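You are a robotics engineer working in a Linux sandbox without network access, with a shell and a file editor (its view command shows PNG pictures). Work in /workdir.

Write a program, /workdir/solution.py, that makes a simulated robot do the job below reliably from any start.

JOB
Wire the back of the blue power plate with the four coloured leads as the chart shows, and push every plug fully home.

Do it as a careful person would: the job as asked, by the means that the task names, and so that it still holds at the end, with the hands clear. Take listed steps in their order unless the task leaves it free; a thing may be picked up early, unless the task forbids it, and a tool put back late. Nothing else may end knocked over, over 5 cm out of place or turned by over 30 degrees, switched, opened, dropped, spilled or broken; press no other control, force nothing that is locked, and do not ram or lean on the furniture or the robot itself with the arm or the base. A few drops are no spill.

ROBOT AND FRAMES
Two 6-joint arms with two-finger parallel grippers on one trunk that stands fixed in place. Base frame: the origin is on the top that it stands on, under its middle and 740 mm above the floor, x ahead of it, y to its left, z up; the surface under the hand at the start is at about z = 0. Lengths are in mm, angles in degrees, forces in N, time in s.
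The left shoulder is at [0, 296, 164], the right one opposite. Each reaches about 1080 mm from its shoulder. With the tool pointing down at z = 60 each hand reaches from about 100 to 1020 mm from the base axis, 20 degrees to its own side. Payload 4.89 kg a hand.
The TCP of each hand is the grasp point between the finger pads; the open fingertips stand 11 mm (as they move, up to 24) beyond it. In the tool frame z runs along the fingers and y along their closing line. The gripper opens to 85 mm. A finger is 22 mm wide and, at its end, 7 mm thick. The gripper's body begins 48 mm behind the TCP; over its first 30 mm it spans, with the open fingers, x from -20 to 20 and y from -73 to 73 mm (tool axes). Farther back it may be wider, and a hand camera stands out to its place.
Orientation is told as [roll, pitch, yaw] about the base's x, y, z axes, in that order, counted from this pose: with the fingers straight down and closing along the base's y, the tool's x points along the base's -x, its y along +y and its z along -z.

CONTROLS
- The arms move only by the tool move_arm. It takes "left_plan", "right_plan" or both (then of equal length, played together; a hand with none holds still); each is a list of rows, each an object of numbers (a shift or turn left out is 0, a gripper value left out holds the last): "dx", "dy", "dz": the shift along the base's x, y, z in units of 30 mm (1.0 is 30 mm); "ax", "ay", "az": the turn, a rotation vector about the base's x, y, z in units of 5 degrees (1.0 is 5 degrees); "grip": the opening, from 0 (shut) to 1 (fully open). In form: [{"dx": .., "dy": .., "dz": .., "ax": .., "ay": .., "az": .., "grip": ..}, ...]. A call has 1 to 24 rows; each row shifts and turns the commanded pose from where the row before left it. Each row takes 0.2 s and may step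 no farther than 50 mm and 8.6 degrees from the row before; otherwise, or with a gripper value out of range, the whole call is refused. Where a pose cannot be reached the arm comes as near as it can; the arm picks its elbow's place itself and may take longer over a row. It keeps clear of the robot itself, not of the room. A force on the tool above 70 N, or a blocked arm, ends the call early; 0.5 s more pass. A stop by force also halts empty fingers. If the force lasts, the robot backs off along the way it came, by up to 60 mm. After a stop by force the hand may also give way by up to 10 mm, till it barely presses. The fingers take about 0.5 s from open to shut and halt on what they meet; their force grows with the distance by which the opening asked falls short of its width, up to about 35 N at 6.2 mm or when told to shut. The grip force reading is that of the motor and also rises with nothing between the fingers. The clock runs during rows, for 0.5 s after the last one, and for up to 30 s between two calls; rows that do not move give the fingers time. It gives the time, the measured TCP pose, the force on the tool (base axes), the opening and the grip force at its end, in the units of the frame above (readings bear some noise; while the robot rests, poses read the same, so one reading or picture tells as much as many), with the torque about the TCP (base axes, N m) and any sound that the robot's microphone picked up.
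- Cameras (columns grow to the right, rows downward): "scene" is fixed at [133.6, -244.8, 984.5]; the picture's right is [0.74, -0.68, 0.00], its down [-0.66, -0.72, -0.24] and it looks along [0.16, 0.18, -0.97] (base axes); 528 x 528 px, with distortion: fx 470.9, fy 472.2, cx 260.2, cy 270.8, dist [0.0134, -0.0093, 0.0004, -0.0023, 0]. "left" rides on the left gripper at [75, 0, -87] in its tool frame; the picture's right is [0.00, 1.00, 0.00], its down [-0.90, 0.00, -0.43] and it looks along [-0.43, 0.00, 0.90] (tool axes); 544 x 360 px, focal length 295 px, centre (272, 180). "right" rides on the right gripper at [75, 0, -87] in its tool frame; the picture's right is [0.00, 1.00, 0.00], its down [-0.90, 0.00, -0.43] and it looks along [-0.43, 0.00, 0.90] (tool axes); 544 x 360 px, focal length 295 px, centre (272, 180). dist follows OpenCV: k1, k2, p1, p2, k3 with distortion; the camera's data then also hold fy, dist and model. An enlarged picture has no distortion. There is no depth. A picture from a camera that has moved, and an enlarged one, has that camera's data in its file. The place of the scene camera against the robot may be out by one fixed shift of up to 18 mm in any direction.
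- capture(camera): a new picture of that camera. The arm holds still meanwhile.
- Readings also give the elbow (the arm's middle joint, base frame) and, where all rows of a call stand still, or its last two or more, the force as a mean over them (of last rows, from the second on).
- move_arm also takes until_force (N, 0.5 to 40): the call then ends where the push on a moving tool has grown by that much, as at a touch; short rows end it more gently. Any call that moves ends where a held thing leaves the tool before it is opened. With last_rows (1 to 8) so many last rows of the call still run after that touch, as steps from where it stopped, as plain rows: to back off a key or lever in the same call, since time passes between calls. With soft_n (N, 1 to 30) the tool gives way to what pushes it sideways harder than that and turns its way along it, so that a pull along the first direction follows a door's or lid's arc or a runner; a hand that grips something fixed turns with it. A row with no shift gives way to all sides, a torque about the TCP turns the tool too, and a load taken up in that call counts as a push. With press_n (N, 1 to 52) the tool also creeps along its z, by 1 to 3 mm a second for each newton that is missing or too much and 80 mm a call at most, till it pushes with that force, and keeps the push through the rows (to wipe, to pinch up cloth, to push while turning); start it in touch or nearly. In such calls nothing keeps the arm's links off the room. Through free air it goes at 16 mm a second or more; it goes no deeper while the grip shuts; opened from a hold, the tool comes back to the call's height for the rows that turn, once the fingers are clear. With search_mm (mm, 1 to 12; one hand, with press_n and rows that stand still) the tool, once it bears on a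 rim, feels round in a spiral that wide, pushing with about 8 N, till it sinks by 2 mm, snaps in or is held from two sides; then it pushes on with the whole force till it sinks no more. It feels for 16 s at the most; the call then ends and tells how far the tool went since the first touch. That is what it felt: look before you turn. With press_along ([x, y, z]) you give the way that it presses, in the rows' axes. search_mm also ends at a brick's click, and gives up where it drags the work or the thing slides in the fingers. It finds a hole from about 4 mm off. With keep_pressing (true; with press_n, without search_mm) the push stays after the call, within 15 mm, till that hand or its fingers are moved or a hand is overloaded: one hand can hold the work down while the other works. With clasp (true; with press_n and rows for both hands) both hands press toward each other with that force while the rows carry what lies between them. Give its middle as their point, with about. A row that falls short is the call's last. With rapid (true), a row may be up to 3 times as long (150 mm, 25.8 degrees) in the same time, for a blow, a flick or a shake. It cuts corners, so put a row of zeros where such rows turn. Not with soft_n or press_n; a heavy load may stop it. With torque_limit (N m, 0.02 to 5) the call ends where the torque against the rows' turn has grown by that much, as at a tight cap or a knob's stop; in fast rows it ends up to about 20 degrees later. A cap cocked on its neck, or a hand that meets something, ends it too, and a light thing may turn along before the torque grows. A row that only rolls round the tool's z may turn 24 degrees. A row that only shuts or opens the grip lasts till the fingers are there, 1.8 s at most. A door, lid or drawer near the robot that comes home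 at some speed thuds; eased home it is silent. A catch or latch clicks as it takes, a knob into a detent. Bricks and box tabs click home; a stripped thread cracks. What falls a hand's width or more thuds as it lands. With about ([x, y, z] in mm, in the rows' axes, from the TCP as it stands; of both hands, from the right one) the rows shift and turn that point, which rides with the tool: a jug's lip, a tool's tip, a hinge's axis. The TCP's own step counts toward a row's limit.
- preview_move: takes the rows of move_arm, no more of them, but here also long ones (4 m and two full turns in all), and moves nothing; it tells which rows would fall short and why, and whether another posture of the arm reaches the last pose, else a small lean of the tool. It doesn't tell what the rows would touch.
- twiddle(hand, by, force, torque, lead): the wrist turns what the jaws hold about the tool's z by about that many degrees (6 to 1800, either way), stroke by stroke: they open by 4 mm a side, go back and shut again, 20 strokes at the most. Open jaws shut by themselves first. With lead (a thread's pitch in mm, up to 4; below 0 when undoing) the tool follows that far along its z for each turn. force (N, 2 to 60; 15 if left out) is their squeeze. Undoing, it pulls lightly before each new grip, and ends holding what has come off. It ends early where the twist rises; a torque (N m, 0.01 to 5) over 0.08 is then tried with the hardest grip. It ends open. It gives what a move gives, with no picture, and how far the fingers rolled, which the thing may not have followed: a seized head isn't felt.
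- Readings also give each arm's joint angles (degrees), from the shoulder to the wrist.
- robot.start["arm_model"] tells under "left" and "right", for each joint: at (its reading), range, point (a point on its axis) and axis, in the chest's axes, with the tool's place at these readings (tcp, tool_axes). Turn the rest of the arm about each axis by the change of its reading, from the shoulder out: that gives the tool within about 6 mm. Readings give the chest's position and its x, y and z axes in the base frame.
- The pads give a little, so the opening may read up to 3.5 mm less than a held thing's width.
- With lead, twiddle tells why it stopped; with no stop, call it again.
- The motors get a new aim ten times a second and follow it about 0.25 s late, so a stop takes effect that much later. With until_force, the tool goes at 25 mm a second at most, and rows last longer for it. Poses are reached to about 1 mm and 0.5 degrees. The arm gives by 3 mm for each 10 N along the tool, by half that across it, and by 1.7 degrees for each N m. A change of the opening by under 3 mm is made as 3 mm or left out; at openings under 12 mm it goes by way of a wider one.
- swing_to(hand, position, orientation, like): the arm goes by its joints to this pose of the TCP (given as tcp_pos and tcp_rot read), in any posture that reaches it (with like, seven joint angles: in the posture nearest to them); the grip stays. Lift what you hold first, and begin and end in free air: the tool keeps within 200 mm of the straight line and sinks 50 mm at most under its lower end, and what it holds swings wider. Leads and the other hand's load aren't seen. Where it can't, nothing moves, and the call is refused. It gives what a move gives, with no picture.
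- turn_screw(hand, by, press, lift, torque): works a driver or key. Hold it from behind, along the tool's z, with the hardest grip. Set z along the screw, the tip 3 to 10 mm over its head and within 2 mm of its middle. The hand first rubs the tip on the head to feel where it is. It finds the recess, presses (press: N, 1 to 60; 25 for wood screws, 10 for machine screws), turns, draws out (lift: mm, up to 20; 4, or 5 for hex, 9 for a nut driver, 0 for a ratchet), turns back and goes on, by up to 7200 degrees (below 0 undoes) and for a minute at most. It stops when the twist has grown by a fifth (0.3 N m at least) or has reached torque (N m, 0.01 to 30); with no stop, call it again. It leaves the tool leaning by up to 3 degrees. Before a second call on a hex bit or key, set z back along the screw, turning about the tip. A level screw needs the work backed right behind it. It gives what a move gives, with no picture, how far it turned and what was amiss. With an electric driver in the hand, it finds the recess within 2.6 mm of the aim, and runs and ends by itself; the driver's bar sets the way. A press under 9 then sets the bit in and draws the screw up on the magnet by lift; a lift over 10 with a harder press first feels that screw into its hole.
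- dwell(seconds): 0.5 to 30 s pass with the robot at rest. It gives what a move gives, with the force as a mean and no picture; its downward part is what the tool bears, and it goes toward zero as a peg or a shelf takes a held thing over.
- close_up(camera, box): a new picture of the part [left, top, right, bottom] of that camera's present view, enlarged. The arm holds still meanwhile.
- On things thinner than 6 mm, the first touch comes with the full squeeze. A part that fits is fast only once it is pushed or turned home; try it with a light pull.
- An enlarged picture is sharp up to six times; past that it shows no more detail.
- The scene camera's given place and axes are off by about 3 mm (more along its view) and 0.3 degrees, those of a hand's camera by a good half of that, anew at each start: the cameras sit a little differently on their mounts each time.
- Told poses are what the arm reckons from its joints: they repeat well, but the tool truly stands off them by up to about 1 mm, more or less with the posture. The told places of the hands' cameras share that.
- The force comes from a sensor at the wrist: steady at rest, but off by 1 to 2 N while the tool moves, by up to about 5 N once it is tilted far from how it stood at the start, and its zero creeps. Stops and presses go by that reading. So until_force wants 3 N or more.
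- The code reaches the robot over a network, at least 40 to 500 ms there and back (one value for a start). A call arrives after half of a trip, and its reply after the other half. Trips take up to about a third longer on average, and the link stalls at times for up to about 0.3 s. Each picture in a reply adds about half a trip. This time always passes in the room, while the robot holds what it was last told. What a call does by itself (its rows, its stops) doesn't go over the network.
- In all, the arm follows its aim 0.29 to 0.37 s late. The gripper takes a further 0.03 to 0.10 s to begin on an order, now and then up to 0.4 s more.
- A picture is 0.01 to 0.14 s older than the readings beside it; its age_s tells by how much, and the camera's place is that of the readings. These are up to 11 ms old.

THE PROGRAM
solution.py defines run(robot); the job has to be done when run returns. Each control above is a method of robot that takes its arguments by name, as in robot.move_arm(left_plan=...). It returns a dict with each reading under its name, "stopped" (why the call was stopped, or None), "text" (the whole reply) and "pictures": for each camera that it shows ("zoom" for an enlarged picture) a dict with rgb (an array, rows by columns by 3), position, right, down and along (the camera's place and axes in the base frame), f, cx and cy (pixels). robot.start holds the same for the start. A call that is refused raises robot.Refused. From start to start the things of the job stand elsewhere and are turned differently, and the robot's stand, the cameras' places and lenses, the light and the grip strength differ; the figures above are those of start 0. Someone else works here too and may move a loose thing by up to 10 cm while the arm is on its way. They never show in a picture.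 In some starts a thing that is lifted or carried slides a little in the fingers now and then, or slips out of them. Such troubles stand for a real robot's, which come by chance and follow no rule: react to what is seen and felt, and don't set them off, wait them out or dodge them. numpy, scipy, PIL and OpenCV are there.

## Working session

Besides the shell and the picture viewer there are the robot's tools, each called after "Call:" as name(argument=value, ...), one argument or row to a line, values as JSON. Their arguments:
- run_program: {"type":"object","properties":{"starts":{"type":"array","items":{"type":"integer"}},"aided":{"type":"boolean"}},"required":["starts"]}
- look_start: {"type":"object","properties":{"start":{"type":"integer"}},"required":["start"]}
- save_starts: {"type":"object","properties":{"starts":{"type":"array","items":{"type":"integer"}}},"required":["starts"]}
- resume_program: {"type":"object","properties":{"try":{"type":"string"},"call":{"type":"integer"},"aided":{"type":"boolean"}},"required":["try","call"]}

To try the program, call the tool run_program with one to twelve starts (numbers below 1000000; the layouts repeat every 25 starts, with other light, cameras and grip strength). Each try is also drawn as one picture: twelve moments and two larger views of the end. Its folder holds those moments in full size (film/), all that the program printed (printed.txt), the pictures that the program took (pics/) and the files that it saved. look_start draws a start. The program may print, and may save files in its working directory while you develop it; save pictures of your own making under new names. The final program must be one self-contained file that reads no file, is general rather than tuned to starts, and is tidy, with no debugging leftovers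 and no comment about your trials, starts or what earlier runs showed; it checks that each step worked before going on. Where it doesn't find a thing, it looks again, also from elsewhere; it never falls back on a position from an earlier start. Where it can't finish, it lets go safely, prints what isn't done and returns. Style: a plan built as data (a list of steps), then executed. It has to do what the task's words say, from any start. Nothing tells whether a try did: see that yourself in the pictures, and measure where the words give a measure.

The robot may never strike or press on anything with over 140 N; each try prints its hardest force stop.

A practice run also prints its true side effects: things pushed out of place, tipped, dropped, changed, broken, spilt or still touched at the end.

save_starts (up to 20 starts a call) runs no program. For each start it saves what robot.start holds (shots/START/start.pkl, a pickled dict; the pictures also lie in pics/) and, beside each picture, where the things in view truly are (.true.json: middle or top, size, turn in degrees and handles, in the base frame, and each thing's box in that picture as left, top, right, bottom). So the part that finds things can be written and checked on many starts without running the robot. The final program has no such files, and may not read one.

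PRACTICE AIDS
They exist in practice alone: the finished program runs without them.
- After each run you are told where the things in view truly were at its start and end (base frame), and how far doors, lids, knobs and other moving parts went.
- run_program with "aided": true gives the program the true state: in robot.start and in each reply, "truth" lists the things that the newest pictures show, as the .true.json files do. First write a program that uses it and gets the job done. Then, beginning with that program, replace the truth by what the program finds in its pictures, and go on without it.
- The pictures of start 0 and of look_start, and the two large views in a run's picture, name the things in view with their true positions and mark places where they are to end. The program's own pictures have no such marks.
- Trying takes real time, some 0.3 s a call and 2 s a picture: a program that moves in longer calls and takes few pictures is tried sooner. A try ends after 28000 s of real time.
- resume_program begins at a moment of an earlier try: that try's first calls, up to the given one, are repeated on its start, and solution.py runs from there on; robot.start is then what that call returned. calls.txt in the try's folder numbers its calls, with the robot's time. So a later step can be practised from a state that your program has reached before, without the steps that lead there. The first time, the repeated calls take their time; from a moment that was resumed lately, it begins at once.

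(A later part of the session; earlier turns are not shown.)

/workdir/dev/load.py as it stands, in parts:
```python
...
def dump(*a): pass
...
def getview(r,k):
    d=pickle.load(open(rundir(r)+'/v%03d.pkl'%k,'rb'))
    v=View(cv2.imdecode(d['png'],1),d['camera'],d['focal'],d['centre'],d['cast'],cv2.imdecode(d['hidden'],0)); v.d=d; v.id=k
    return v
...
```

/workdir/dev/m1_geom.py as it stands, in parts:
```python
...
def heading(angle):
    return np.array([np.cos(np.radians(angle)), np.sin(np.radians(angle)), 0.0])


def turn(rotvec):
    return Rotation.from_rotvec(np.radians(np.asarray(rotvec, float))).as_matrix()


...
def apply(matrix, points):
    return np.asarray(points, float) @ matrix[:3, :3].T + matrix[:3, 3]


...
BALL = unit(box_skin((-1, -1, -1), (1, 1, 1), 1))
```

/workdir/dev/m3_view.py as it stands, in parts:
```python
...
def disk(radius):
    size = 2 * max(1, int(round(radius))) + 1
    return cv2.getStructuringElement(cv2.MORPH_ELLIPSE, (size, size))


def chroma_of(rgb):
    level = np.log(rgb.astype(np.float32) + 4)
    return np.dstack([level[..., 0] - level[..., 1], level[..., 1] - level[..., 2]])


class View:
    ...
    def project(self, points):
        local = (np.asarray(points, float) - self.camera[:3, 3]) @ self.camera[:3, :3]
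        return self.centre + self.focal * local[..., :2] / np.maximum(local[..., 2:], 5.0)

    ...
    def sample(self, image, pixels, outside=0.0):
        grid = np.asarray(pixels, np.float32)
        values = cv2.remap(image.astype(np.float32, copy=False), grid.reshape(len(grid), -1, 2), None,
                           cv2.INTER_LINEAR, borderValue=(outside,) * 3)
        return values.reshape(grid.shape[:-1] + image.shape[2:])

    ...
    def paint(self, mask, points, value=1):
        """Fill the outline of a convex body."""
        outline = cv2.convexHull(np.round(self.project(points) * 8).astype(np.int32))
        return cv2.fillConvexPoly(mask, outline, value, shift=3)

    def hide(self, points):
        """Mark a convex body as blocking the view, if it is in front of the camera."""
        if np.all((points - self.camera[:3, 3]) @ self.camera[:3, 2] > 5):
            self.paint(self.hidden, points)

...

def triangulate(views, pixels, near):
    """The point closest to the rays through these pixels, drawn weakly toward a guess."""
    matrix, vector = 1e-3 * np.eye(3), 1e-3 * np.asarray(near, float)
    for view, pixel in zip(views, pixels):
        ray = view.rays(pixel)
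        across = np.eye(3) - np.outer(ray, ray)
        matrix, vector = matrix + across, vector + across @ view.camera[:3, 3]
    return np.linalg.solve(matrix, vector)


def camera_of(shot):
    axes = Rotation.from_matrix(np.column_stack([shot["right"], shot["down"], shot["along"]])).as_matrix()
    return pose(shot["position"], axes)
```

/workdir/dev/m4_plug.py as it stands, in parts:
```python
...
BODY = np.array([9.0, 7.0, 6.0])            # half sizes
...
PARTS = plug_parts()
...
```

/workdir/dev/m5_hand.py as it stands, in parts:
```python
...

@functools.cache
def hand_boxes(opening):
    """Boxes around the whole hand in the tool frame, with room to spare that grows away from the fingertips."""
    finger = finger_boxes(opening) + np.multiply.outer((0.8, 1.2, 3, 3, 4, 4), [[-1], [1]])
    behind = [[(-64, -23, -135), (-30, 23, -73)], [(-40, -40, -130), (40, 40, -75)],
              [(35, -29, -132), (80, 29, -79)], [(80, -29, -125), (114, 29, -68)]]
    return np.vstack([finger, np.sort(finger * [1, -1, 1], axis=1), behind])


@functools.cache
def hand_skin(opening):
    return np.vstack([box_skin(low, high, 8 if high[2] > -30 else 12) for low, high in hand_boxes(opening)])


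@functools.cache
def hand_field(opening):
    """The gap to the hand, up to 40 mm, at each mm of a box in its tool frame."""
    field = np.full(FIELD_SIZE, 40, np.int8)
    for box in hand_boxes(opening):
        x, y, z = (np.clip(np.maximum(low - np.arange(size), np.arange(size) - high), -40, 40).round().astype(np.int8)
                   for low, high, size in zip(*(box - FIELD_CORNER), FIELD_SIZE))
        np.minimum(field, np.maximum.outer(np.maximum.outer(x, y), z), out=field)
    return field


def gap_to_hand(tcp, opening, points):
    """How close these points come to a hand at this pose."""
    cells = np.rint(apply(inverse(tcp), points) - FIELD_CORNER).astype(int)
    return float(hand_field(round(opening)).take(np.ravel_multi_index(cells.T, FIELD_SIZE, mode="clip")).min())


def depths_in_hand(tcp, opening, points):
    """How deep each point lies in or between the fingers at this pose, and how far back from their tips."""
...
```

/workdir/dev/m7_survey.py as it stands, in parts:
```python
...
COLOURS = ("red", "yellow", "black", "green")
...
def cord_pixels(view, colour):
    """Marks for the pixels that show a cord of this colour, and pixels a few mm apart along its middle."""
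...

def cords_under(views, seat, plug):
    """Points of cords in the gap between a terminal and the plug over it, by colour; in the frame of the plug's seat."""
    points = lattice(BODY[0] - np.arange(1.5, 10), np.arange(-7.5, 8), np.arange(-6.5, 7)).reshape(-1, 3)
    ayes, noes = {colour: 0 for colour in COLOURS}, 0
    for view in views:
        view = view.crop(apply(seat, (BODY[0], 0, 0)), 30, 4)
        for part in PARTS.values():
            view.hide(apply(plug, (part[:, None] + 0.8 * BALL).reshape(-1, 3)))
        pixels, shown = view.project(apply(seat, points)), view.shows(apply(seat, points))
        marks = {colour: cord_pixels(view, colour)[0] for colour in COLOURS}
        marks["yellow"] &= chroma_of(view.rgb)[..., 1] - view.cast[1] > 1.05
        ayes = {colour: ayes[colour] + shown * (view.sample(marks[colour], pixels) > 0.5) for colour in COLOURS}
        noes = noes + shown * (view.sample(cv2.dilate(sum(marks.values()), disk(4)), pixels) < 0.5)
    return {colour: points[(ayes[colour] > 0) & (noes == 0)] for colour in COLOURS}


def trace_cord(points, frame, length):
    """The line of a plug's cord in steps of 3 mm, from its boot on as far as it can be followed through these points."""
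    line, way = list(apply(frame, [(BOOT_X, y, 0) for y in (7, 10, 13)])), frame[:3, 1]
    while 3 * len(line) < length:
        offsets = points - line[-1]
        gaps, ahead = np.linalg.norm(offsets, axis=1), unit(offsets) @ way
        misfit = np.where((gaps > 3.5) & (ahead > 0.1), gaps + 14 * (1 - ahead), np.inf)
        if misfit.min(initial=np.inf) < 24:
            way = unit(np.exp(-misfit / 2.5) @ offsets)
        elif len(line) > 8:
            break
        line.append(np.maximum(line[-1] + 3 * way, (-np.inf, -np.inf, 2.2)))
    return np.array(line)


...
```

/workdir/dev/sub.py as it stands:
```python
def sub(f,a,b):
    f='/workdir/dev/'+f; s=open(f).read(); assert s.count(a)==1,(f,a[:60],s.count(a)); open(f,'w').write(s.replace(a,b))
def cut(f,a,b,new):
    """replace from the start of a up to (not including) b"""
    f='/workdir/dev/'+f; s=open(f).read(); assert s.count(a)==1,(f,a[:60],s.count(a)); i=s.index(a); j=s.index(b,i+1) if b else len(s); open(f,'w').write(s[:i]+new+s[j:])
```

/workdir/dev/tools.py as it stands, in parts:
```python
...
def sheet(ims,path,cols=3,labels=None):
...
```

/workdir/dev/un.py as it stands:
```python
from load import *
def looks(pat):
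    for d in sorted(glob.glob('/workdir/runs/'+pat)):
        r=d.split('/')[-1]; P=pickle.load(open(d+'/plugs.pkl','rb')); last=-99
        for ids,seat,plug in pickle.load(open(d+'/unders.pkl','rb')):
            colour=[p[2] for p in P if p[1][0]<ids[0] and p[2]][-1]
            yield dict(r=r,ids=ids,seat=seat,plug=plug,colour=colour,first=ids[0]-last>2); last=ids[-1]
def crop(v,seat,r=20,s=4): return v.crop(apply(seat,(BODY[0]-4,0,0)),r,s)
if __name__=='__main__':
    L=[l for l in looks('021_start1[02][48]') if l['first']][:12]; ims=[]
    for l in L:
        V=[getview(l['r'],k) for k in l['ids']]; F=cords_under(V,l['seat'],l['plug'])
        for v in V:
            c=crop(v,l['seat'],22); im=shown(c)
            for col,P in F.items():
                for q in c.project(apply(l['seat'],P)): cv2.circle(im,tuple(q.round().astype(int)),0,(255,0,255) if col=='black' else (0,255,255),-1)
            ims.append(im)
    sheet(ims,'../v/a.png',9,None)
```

View /workdir/v/a.png

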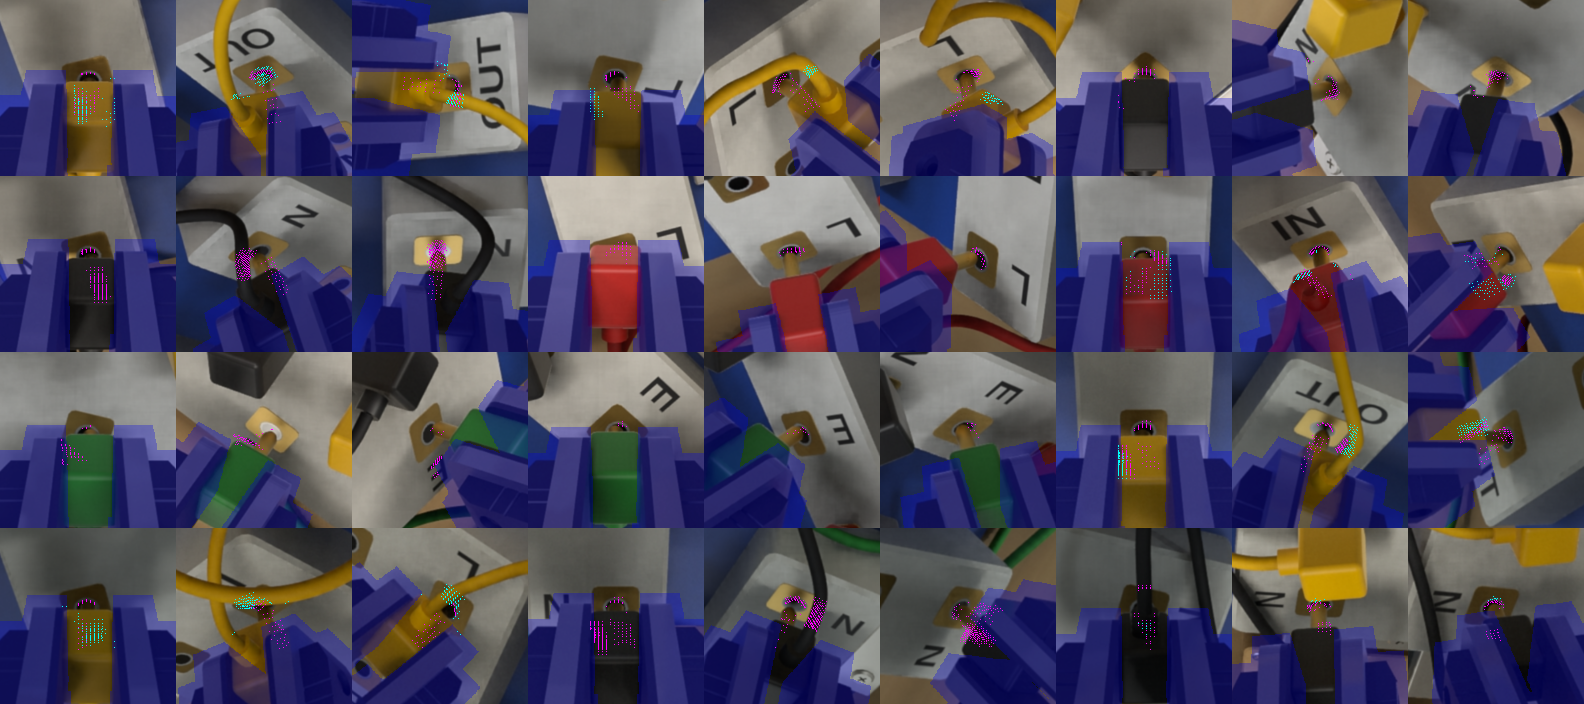

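```bash
cd /workdir/dev; cat > e.py <<'EOF'
from sub import *
cut('m3_view.py','def triangulate(','def camera_of','')
cut('m7_survey.py','def cords_under(','def trace_cord(','''@functools.cache
def arcs_under():
    """The ways in which a short length of cord can run under a plug that hovers over its terminal, in the frame of its seat."""
    s, arcs = np.linspace(-12, 12, 13), []
    for aside, bend, height, slope in itertools.product(np.arange(0, 8, 1.5), np.linspace(-0.1, 0.1, 6), (2, 4, 6, 8), range(-40, 41, 20)):
        run, rise = np.outer(heading(slope)[:2], s)
        arcs.append(np.column_stack([BODY[0] - np.maximum(2, height + rise), np.sin(bend * run) / bend, aside + (1 - np.cos(bend * run)) / bend]))
    return np.vstack([np.array(arcs) @ turn([angle, 0, 0]) for angle in range(0, 360, 15)])


def cord_under(views, seat, plug):
    """The likeliest cord between a terminal and the plug over it: (how well it shows, colour, its shift from the hole)."""
    arcs = apply(seat, arcs_under())
    ayes, noes = {colour: [] for colour in COLOURS}, 0
    for view in views:
        view = view.crop(apply(seat, (BODY[0], 0, 0)), 30, 4)
        for part in PARTS.values():
            view.hide(apply(plug, (part[:, None] + 0.8 * BALL).reshape(-1, 3)))
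        pixels, marks = view.project(arcs), {colour: cord_pixels(view, colour)[0] for colour in COLOURS}
        marks["yellow"] &= chroma_of(view.rgb)[..., 1] - view.cast[1] > 1.05
        marks = {colour: cv2.morphologyEx(mark, cv2.MORPH_OPEN, disk(3)) for colour, mark in marks.items()}
        covered = cv2.morphologyEx(np.minimum(sum(marks.values()) + view.hidden, 1), cv2.MORPH_CLOSE, disk(3))
        noes = noes + (1 - view.sample(covered, pixels, 1.0)).mean(axis=1)
        view.paint(marks["black"], apply(seat, (BODY[0], 0, 0) + BALL * (0, 4, 4)), 0)
        for colour in COLOURS:
            ayes[colour].append(view.sample(marks[colour], pixels).mean(axis=1))
    scores = {colour: np.sort(shares + [0 * noes], axis=0)[-2] - 2 * noes for colour, shares in ayes.items()}
    colour = max(COLOURS, key=lambda colour: scores[colour].max())
    return scores[colour].max(), colour, arcs[scores[colour].argmax(), 6] - apply(seat, (BODY[0], 0, 0))


''')
EOF
python3 e.py; cat > un2.py <<'EOF'
from un import *
L=list(looks(sys.argv[1]))
for l in L:
    l['res']=cord_under([getview(l['r'],k) for k in l['ids']],l['seat'],l['plug'])
pickle.dump(L,open('/tmp/looks.pkl','wb'))
for f in (True,False): print(np.histogram([l['res'][0] for l in L if l['first']==f],[-9,0.05,.1,.15,.2,.25,.3,.4,.5,.6,.7,.8,1.1])[0])
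EOF
cat > un3.py <<'EOF'
from un import *
L=sorted([l for l in pickle.load(open('/tmp/looks.pkl','rb')) if eval(sys.argv[1],dict(l=l,s=l['res'][0]))],key=lambda l:-l['res'][0]); ims=[];labs=[]
L=[L[k] for k in np.unique(np.linspace(0,len(L)-1,15).astype(int))]
for l in L:
    for j in range(3):
        c=crop(getview(l['r'],l['ids'][j%len(l['ids'])]),l['seat'],22); im=c.rgb.copy(); s,col,sh=l['res']
        cv2.circle(im,tuple(c.project(apply(l['seat'],(9,0,0))+sh).round().astype(int)),2,(255,0,255),-1); ims.append(im); labs.append(['%s/%d'%(l['r'][-3:],l['ids'][0]),'%.2f %s'%(s,col[0]),'r%.0f z%.0f'%(np.hypot(*sh[:2]),sh[2])][j])
sheet(ims,'../v/a.png',9,labs)
EOF
time python3 un2.py '02[01]_start*'; python3 un3.py 'l["first"] and s>0.15'
```

```text
[80  3  1  0  0  0  8  1  2  1  1  2]
[330  10   2   5   1   2  12  22   9   6   1   6]
real	0m52.036s
user	0m52.139s
sys	0m4.094s
```

View /workdir/v/a.png

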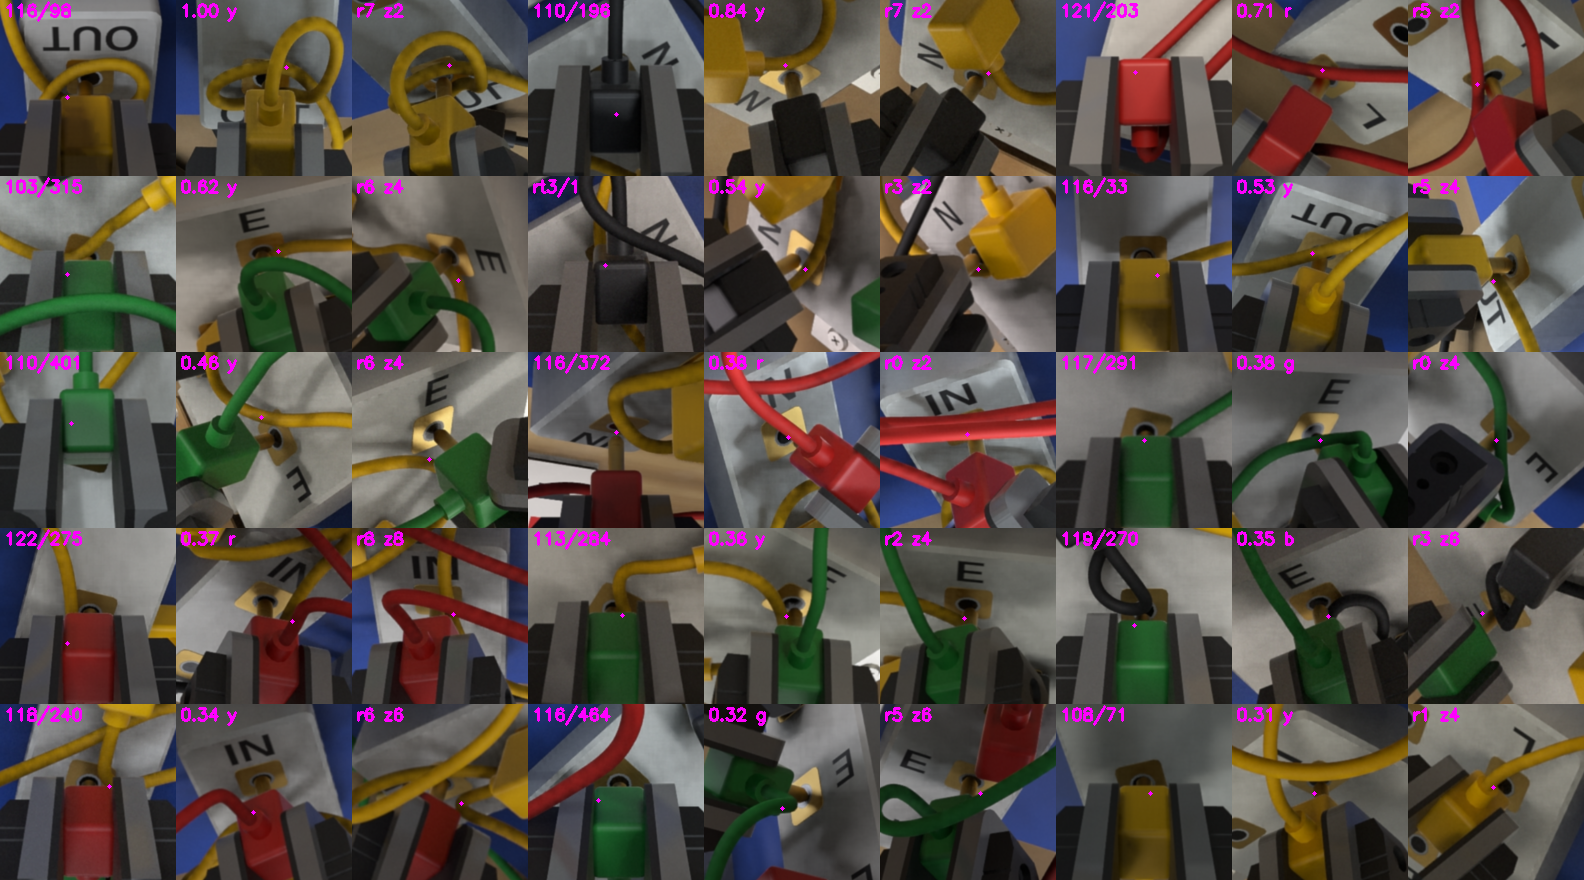

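```bash
cd /workdir/dev && ls && wc -l m*.py dev_trace.py && cat m90_job.py
```

```text
build.py
dev_trace.py
e.py
lg.py
lg.sh
lint.py
load.py
m1_geom.py
m2_arm.py
m3_view.py
m4_plug.py
m5_hand.py
m6_plate.py
m7_survey.py
m80_rig.py
m81_plan.py
m85_bench.py
m87_choose.py
m90_job.py
old
ov.py
q.py
show.py
sp.py
sub.py
t1.py
t10.py
t11.py
t12.py
t13.py
t2.py
t3.py
t4.py
t5.py
t6.py
t7.py
t8.py
t9.py
t_kin.py
t_plate0.py
t_plate1.py
t_plug.py
t_plug2.py
tools.py
top.py
tw.py
un.py
un2.py
un3.py
x1.py
x2.py
   158 m1_geom.py
    66 m2_arm.py
   103 m3_view.py
   193 m4_plug.py
   372 m5_hand.py
    85 m6_plate.py
   244 m7_survey.py
    93 m80_rig.py
   188 m81_plan.py
   184 m85_bench.py
   237 m87_choose.py
   386 m90_job.py
    76 dev_trace.py
  2385 total


# ---------------------------------------------------------------- the job

Step = namedtuple("Step", "title action arguments tries vital", defaults=((), 2, False))


class Job(Planner):
    """The steps that change the bench. A step raises Setback if it did not work."""

    def __init__(self, robot):
        super().__init__(robot)
        self.confirmed = set()      # terminals whose plugs were found to be home since a lead was last handled

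    def find_pinch(self, colour):
        """Look for a lead and choose where to take hold of it: (plug, pinch, meeting). Failing a plug, any of its cord will do."""
        self.survey()
        self.inspect_plate()
        choice = self.choose_pinch(self.loose_plugs(colour))
        if choice is not None:
            return choice
        place = self.handy_place(colour)
        views = [] if place is None else self.rig.look_around(self.hands, place, 240, 160)
        if len(views) > 1:
            self.note_cords(views, place, 80)
            for pinch in sorted(self.pinches_of(colour, self.stretches_near(colour, place)), key=lambda pinch: pinch.price):
                if self.plan_laying(pinch.hand, pinch.tcp, colour, self.leash(colour, pinch.tcp, None)):
                    return None, pinch, None
        raise Setback("the fingers cannot get at the lead")

    def take(self, pinch, plug):
        """Close the fingers on a cord, after a last look at its plug from close by."""
        _, hand, tcp, opening = pinch
        self.attempts.append(pinch)
        self.confirmed.clear()
        self.mind_plugs(but=plug and plug.position)
        if not (self.rig.travel(hand, tcp @ pose(-STANDOFF * UP), opening) and hand.can_reach([tcp])):
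            raise Setback("the hand cannot get to the lead")
        if plug is not None:
            view = hand.picture(plug.position, 75)
            seen = track_plug([view], plug.colour, plug.frame, (0.5, 150.0))
            shift, ray = seen.position - plug.position, unit(plug.position - view.camera[:3, 3])
            trace_plug("before grip", seen, [view], self.plate, plug.frame)  #D
            if seen.score < 0.5 * plug.score or np.linalg.norm(shift) > 4:
                raise Setback("the plug is not where it was")
            tcp = shifted(tcp, (shift - ray * shift[2] / ray[2]) * 0.7)
        hand.follow([tcp @ pose(-14 * UP)], 0.4)
        hand.creep(tcp, 7)
        hand.grip(0)
        note("pinched", hand.tcp[:3, 3] - tcp[:3, 3], hand.opening)  #D
        if not hand.holding:
            self.let_go(hand)
            raise Setback("the fingers did not close on the cord")

    def carry(self, hand, colour, path):
        """Move what a hand holds of a lead along a path, without pulling on the lead."""
        start = hand.aim
        if not self.rig.make_room(hand):
            raise Setback("the other hand is in the way")
        self.cords[colour], self.spots[colour] = np.zeros((0, 3)), []
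        self.mind_plugs()
        arrived = hand.follow(path, 0.7, until_force=9)
        if not hand.holding:
            raise Setback("the lead slipped out of the fingers")
        if not arrived:
            steps = [start] + subdivide([start] + path, 10, 5)
            here = np.argmin([distance(apply(step, 100 * BALL), apply(hand.aim, 100 * BALL)) for step in steps])
            hand.follow(steps[here::-1][:4], 0.4)
            raise Setback("the lead is caught")

    def way_back(self, hand):
        """The pose to which a hand can draw back along its fingers."""
        ways = [hand.aim @ pose(-back * UP) for back in (2 * STANDOFF, STANDOFF, 25)]
        return next((way for way in ways if self.room.passable(hand, [ways[-1], way], RELEASE_OPENING, 0)), ways[-1])

    def let_go(self, hand):
        hand.grip(max(RELEASE_OPENING, hand.opening + 5))
        hand.follow([self.way_back(hand)], 0.4)

    def lay_down(self, hand, colour, leash):
        """Put whatever a hand holds of a lead on the bench, or as low as it gets, and let go."""
        self.rig.make_room(hand)
        with self.room.standing(hand.partner, hand.partner.aim, hand.partner.opening):
            path = self.plan_laying(hand, hand.aim, colour, leash) if hand.holding else None
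            if path is not None:
                with contextlib.suppress(Setback):
                    self.carry(hand, colour, path)
            lower = [shifted(hand.aim, -drop * UP) for drop in range(0, 200, 5)]
            clear = list(itertools.takewhile(lambda tcp: self.room.strain(hand, shifted(tcp, -12 * UP), RELEASE_OPENING) < np.inf, lower))
            if hand.holding and len(clear) > 2:
                hand.follow(clear[-1:], 0.5, until_force=5)
            self.laid.append(hand.aim[:3, 3])
            note("laid", hand.name, apply(inverse(self.plate), hand.aim[:3, 3]).round(), hand.opening)  #D
            self.let_go(hand)

    def see_held(self, giver, colour, expected):
        """The pose of the plug that a giver holds out."""
        point = expected[:3, 3]

        def blocked(ray):
            return 7 * ramp(gap_to_hand(giver.aim, CORD_WIDTH, point + np.outer(np.arange(-160, 160, 4), ray)), 9, -4)

        views = [self.rig.picture(giver, point, 80)] if apply(inverse(giver.aim), point)[0] > 0 else []
        if views and held_by_pin(inverse(giver.aim) @ expected) and abs(giver.opening - CORD_WIDTH) < 0.5:
            plug = track_plug(views, colour, expected, (0.5, 100.0))
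            trace_plug("by pin", plug, views, self.plate, expected, expected)  #D
            if plug.score > 0.6 and distance(plug.position, point) < 3 and np.linalg.norm(turn_between(expected, plug.frame)) < 10:
                return expected
        views = self.rig.look_around([giver.partner], point, 230, 110, views, blocked)
        if len(views) < 2:
            raise Setback("the plug that is held out cannot be viewed")
        plug = track_plug(views, colour, expected)
        if plug.score < 0.72:
            plug = max(filter(None, [plug, fit_plug(views, colour, point, views)]), key=lambda fit: fit.score)
        trace_plug("held", plug, views, self.plate, expected, expected)  #D
        if plug.score < 0.5:
            raise Setback("the plug that is held out is not in sight")
        return plug.frame

    def receive(self, taker, colour, frame, spin):
        """Close a taker's fingers on the plug that its partner holds out. Returns the grip and the delivery, or None."""
        giver, room = taker.partner, self.room
        for grip in fitting_grips(inverse(giver.tcp) @ frame):
            tcp = frame @ grip.tool
            far = tcp @ pose(-2 * STANDOFF * UP)
            if room.strain(taker, tcp, GRIP_OPENING, 0) == np.inf or not room.passable(taker, [tcp, far], GRIP_OPENING, 0):
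                continue
            with room.standing(giver, room.rests[giver], OPEN):
                delivery = self.plan_delivery(taker, tcp, grip, colour, spin)
            with room.standing(taker, tcp, PLUG_WIDTH):
                free_to_go = delivery and room.route(giver, self.way_back(giver), room.rests[giver], OPEN)
            if free_to_go and self.rig.travel(taker, far, GRIP_OPENING) and taker.can_reach([tcp]):
                arrived = taker.follow([tcp @ pose(-25 * UP)], 0.5) and taker.creep(tcp, 6)
                if arrived and abs(taker.grip(0) - PLUG_WIDTH) < 1.3:
                    note("received", round(bearing(grip.tool[:, 2])), taker.opening)  #D
                    return grip, delivery
                note("MISSED", arrived, taker.opening)  #D
                self.let_go(taker)
                break
        return None

    def hand_over(self, giver, colour, meeting):
        """Pass the plug by which a giver has pinched the cord to its partner. Returns the grip and the delivery."""
        for _ in range(3):
            self.carry(giver, colour, meeting.path)
            with self.room.standing(giver, giver.aim, CORD_WIDTH):
                frame = self.see_held(giver, colour, meeting.frame)
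                spin = meeting.spin + wrap(spin_in_hand(giver.aim, frame) - spin_in_hand(giver.aim, meeting.frame))
                received = self.receive(giver.partner, colour, frame, spin)
            if received:
                with self.room.standing(giver.partner, giver.partner.aim, PLUG_WIDTH):
                    self.let_go(giver)
                return received
            meeting = self.plan_meeting(giver, giver.aim, inverse(giver.aim) @ frame, colour, spin)
            if meeting is None:
                break
        raise Setback("the plug cannot be handed over")

    def true_grip(self, hand, grip, colour):
        """The grip as a picture of the held plug shows it."""
        expected = hand.tcp @ inverse(grip.tool)
        view = hand.picture(expected[:3, 3], 60)
        plug = track_plug([view], colour, expected, (0.5, 5000.0))
        trace_plug("in hand", plug, [view], self.plate, expected, hand.tcp)  #D
        return grip._replace(tool=inverse(plug.frame) @ hand.tcp) if plug.score > 0.45 else grip

    def cord_in_way(self, hand, grip, seat):
        """The cord under the plug that a hand holds just over its seat: (colour, shift from the hole); or None."""
        hole = apply(seat, (BODY[0] - 3, 0, 0))

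        def blocked(ray):
            return 9 * ramp(gap_to_hand(hand.aim, PLUG_WIDTH, hole - np.outer(np.arange(30, 200, 4), ray)), 12, -2)

        views = [self.rig.picture(hand, hole, 60)]
        with self.room.standing(hand, hand.aim, PLUG_WIDTH):
            views = self.rig.look_around([hand.partner], hole, 260, 60, views, blocked)
        if not self.rig.make_room(hand):
            raise Setback("the other hand is in the way")
        found = cords_under(views, seat, hand.tcp @ inverse(grip.tool))
        trace_under(views, seat, hand.tcp @ inverse(grip.tool), found)  #D
        colour = max(found, key=lambda colour: len(found[colour]))
        return (colour, seat[:3, :3] @ (found[colour].mean(axis=0) * (0, 1, 1))) if len(found[colour]) > 25 else None

    def sweep(self, hand, cord, sense):
        """With the pin of a held plug, brush a cord at this shift from the hole outward (sense 1) or across the hole (-1)."""
        here = hand.aim
        for length, slant in sorted(itertools.product((50, 35, 25, 16), range(-60, 61, 20)), key=lambda way: abs(way[1]) / 3 - way[0]):
            way = sense * heading(bearing(cord) + slant)
            start = cord - 8 * way
            path = [shifted(here, step) for step in (12 * UP, start + 12 * UP, start, start + length * way, 0 * UP)]
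            if self.room.passable(hand, path, PLUG_WIDTH):
                note("sweep", length, slant, sense)  #D
                if not hand.follow([step for step in path for _ in range(2)], 0.15, until_force=7):
                    hand.follow([shifted(hand.aim, 12 * UP), shifted(here, 12 * UP)], 0.3)
                return

    def unwind(self, hand, grip, seat, cord):
        """Lift a held plug off its own cord, turn its boot to that side and come in again. Returns the seat for that turn."""
        sense = np.copysign(1, np.cross(seat[:3, 1], cord)[2])
        for angle in (90, 60, 30, -45, 0):
            turned = turned_about(seat, seat[:3, 3], turn(sense * angle * UP))
            end, out = shifted(turned @ grip.tool, HOVER * UP), 35 * turned[:3, 1]
            path = [shifted(hand.aim, 55 * UP), shifted(end, out + 40 * UP), shifted(end, out), end]
            if self.room.passable(hand, [hand.aim] + path, PLUG_WIDTH) and self.room.strain(hand, turned @ grip.tool, RELEASE_OPENING) < np.inf:
                note("unwind", sense * angle)  #D
                if not hand.follow(path, 0.5, until_force=9):
                    raise Setback("the lead is caught")
                return turned
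        return seat

    def line_up(self, hand, grip, colour, seat):
        """Bring a held plug's pin just over its terminal, with no cord under the plug. Returns the seat and the tool's pose there."""
        for remedy in REMEDIES + [None]:
            seen = self.true_grip(hand, grip, colour)
            if self.room.strain(hand, shifted(seat @ seen.tool, 4 * UP), PLUG_WIDTH) == np.inf:
                seen = grip
            tcp = seat @ seen.tool
            if hand.aim[2, 3] > tcp[2, 3] + SKIM + 6:
                hand.follow([shifted(tcp, HOVER * UP)], 0.4)
            hand.creep(shifted(tcp, SKIM * UP), 5)
            obstacle = self.cord_in_way(hand, seen, seat)
            if obstacle is None or remedy is None:
                break
            if remedy == "unwind" and obstacle[0] == colour:
                seat = self.unwind(hand, seen, seat, obstacle[1])
            else:
                self.sweep(hand, obstacle[1], -1 if remedy == "sweep across" else 1)
        return seat, tcp

    def insert(self, hand, grip, colour, seat):
        """Feel a held plug into a terminal and push till it holds there. Returns the plug's pose."""
        for reach in (5, 9):
            seat, tcp = self.line_up(hand, grip, colour, seat)
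            felt = hand.press(20, search_mm=reach)
            if "sank" in felt and "snap" not in felt:
                hand.press(28)
            proud = hand.tcp[2, 3] - tcp[2, 3]
            note("inserted", hand.tcp[:3, 3] - tcp[:3, 3], "snap" in felt, "sank" in felt or None)  #D
            if "snap" in felt or ("sank" in felt and -7 < proud < 7.5):
                return seat
            hand.follow([shifted(hand.aim, (HOVER - proud) * UP)], 0.3)
            hand.aim = hand.tcp
        raise Setback("the plug does not go in")

    def push_on(self, terminal):
        """Push on the back of a plug with shut fingers. Returns how proud it stood at the first touch and under the push."""
        seat = self.seated[terminal]
        top, cords = seat[:3, 3] + (BODY[0] + finger_reach(0)) * UP, self.cords_of(WIRING, self.seated.values())

        def surcharge(hand, tcp):
            price = self.room.strain(hand, shifted(tcp, 2.5 * UP), 0)
            if price == np.inf or next(self.room.exits(hand, shifted(tcp, 30 * UP), 0), None) is None:
                return np.inf
            return price + abs(hand.arm.joints(tcp)[5] - hand.joints[5]) / 100

        poses = [(price, pose(top, turn(yaw * UP) @ TOOL_DOWN) @ pose(shift)) for yaw in range(0, 360, 30) for price, shift in PUSH_SHIFTS]
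        options = [(price + 2 * cord_price(tcp, 0, cords) + 3 * self.rig.resting(hand), hand, tcp) for price, tcp in poses for hand in self.hands]
        for _, hand, tcp in itertools.islice(by_price(options, surcharge, 0.5), 8):
            if self.rig.travel(hand, shifted(tcp, 30 * UP), 0):
                heights = [-np.inf] * 2
                if not hand.creep(shifted(tcp, -4 * UP), 5):
                    heights[0] = hand.tcp[2, 3] - tcp[2, 3]
                    hand.press(50)
                    heights[1] = hand.tcp[2, 3] - tcp[2, 3]
                hand.send([{"dz": 1}] * 2 + [{"dz": 0}])
                hand.aim = hand.tcp
                note("pressed", terminal, *heights)  #D
                return heights
        raise Setback("no hand can get to the terminal")

    def press_home(self, terminal):
        """Push a plug home. Returns whether it felt firm and at the right height."""
        self.mind_plugs()
        touched, pushed = self.push_on(terminal)
        if pushed < -3:
            del self.seated[terminal]
            raise Setback("the plug is not in its terminal")
        return pushed < 1.6 and touched - pushed < 0.9

    def unplug(self, terminal):
        """Draw a plug just out of its terminal. Returns the hand that holds it and its grip."""
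        seat, cords = self.seated[terminal], self.cords_of(WIRING, self.seated.values())
        self.mind_plugs(but=seat[:3, 3])

        def surcharge(hand, grip):
            tcp = seat @ grip.tool
            return (max(self.room.strain(hand, place, RELEASE_OPENING) for place in (shifted(tcp, -2 * UP), tcp @ pose(-STANDOFF * UP)))
                    + cord_price(tcp, RELEASE_OPENING, cords))

        for _, hand, grip in itertools.islice(by_price([(grip.price, hand, grip) for hand in self.hands for grip in GRIPS], surcharge), 6):
            tcp = seat @ grip.tool
            if self.rig.travel(hand, tcp @ pose(-STANDOFF * UP), RELEASE_OPENING):
                if hand.creep(shifted(tcp, 2 * UP), 8) and abs(hand.grip(0) - PLUG_WIDTH) < 1.3:
                    del self.seated[terminal]
                    self.confirmed.clear()
                    hand.follow([shifted(tcp, SKIM * UP)], 0.03)
                    return hand, grip
                self.let_go(hand)
        raise Setback("a plug that is not home cannot be drawn out")

    def seat_plug(self, hand, grip, colour, terminal, seat, path=()):
        """Bring the plug that a hand holds along a path and into its terminal, let go and push it home."""
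        try:
            if path:
                self.carry(hand, colour, path)
            self.seated[terminal] = self.insert(hand, grip, colour, seat)
        except Setback:
            self.lay_down(hand, colour, np.inf if self.anchor(colour) is None else lead_length(colour) - 55)
            raise
        self.let_go(hand)
        self.press_home(terminal)

    def plug_in(self, colour):
        """Take up a loose plug of a lead and put it home in its terminal."""
        plug, pinch, meeting = self.find_pinch(colour)
        trace_choice((plug, pinch, meeting), self.plate)  #D
        self.take(pinch, plug)
        try:
            if meeting is None:
                raise Setback("the lead could only be laid in a handier place")
            grip, (seat, path) = self.hand_over(pinch.hand, colour, meeting)
        except Setback:
            self.lay_down(pinch.hand, colour, self.leash(colour, pinch.tcp, plug))
            raise
        note("deliver", seat.terminal, round(bearing((inverse(self.plate) @ seat.frame)[:, 1])))  #D
        self.attempts, self.laid = [], []
        self.seat_plug(pinch.hand.partner, grip, colour, seat.terminal, seat.frame, path)

    def connect(self, colour, count):
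        """See to it that this many plugs of a lead are in their terminals."""
        for _ in range(len(self.free_terminals(colour)) + count - 2):
            self.plug_in(colour)

    def confirm(self, colour, terminal):
        """Make sure by feel, or else by sight, that a plug is home. One that stands proud is drawn out and put in again."""
        if terminal not in self.seated:
            raise Setback("no plug is in it")
        if not (terminal in self.confirmed or self.press_home(terminal) or self.looks_home(colour, terminal)):
            seat = self.seated[terminal]
            self.seat_plug(*self.unplug(terminal), colour, terminal, seat)
            raise Setback("the plug stood proud")
        self.confirmed.add(terminal)

    def finish(self):
        self.mind_plugs()
        if not all([self.rig.make_room(hand) for hand in self.hands]):
            raise Setback("a hand is not clear")

    def plan(self):
        """The steps of the job. The wiring comes round again for any plug that was missed or has come out."""
        prepare = ([Step("raise the arms", self.rig.clear_start), Step("find the plate", self.locate_plate, vital=True)]
                   + [Step(f"calibrate the {hand.name} hand", self.calibrate_hand, (hand,), 3, True) for hand in self.hands]
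                   + [Step("map the bench", self.map_bench, vital=True)])
        wire = []
        for colour, terminals in WIRING.items():
            wire += [Step(f"connect plug {count} of the {colour} lead", self.connect, (colour, count), 5) for count in (1, 2)]
            wire += [Step(f"push home the plug of {name}", self.confirm, (colour, name)) for name in terminals]
        check = [Step("look the plate over", self.inspect_plate)]
        return prepare + wire + 2 * (check + wire)


def attempt(step):
    """Try a step as often as it allows. Returns why it did not work, or None."""
    for _ in range(step.tries):
        trace_step(step)  #D
        try:
            return step.action(*step.arguments)
        except Setback as setback:
            note("SETBACK", setback)  #D
            reason = setback
    return reason


def run(robot):
    job, outcomes = Job(robot), {}
    _state["job"] = job  #D
    for step in job.plan():
        if skip_step(job, step): continue  #D
        outcomes[step.title] = attempt(step)
        if step.vital and outcomes[step.title]:
            outcomes["wire the plate"] = "it could not be begun"
            break
    outcomes["draw the hands clear"] = attempt(Step("draw the hands clear", job.finish))
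    for title, reason in outcomes.items():
        if reason:
            print(f"Not done: {title} ({reason}).")
```

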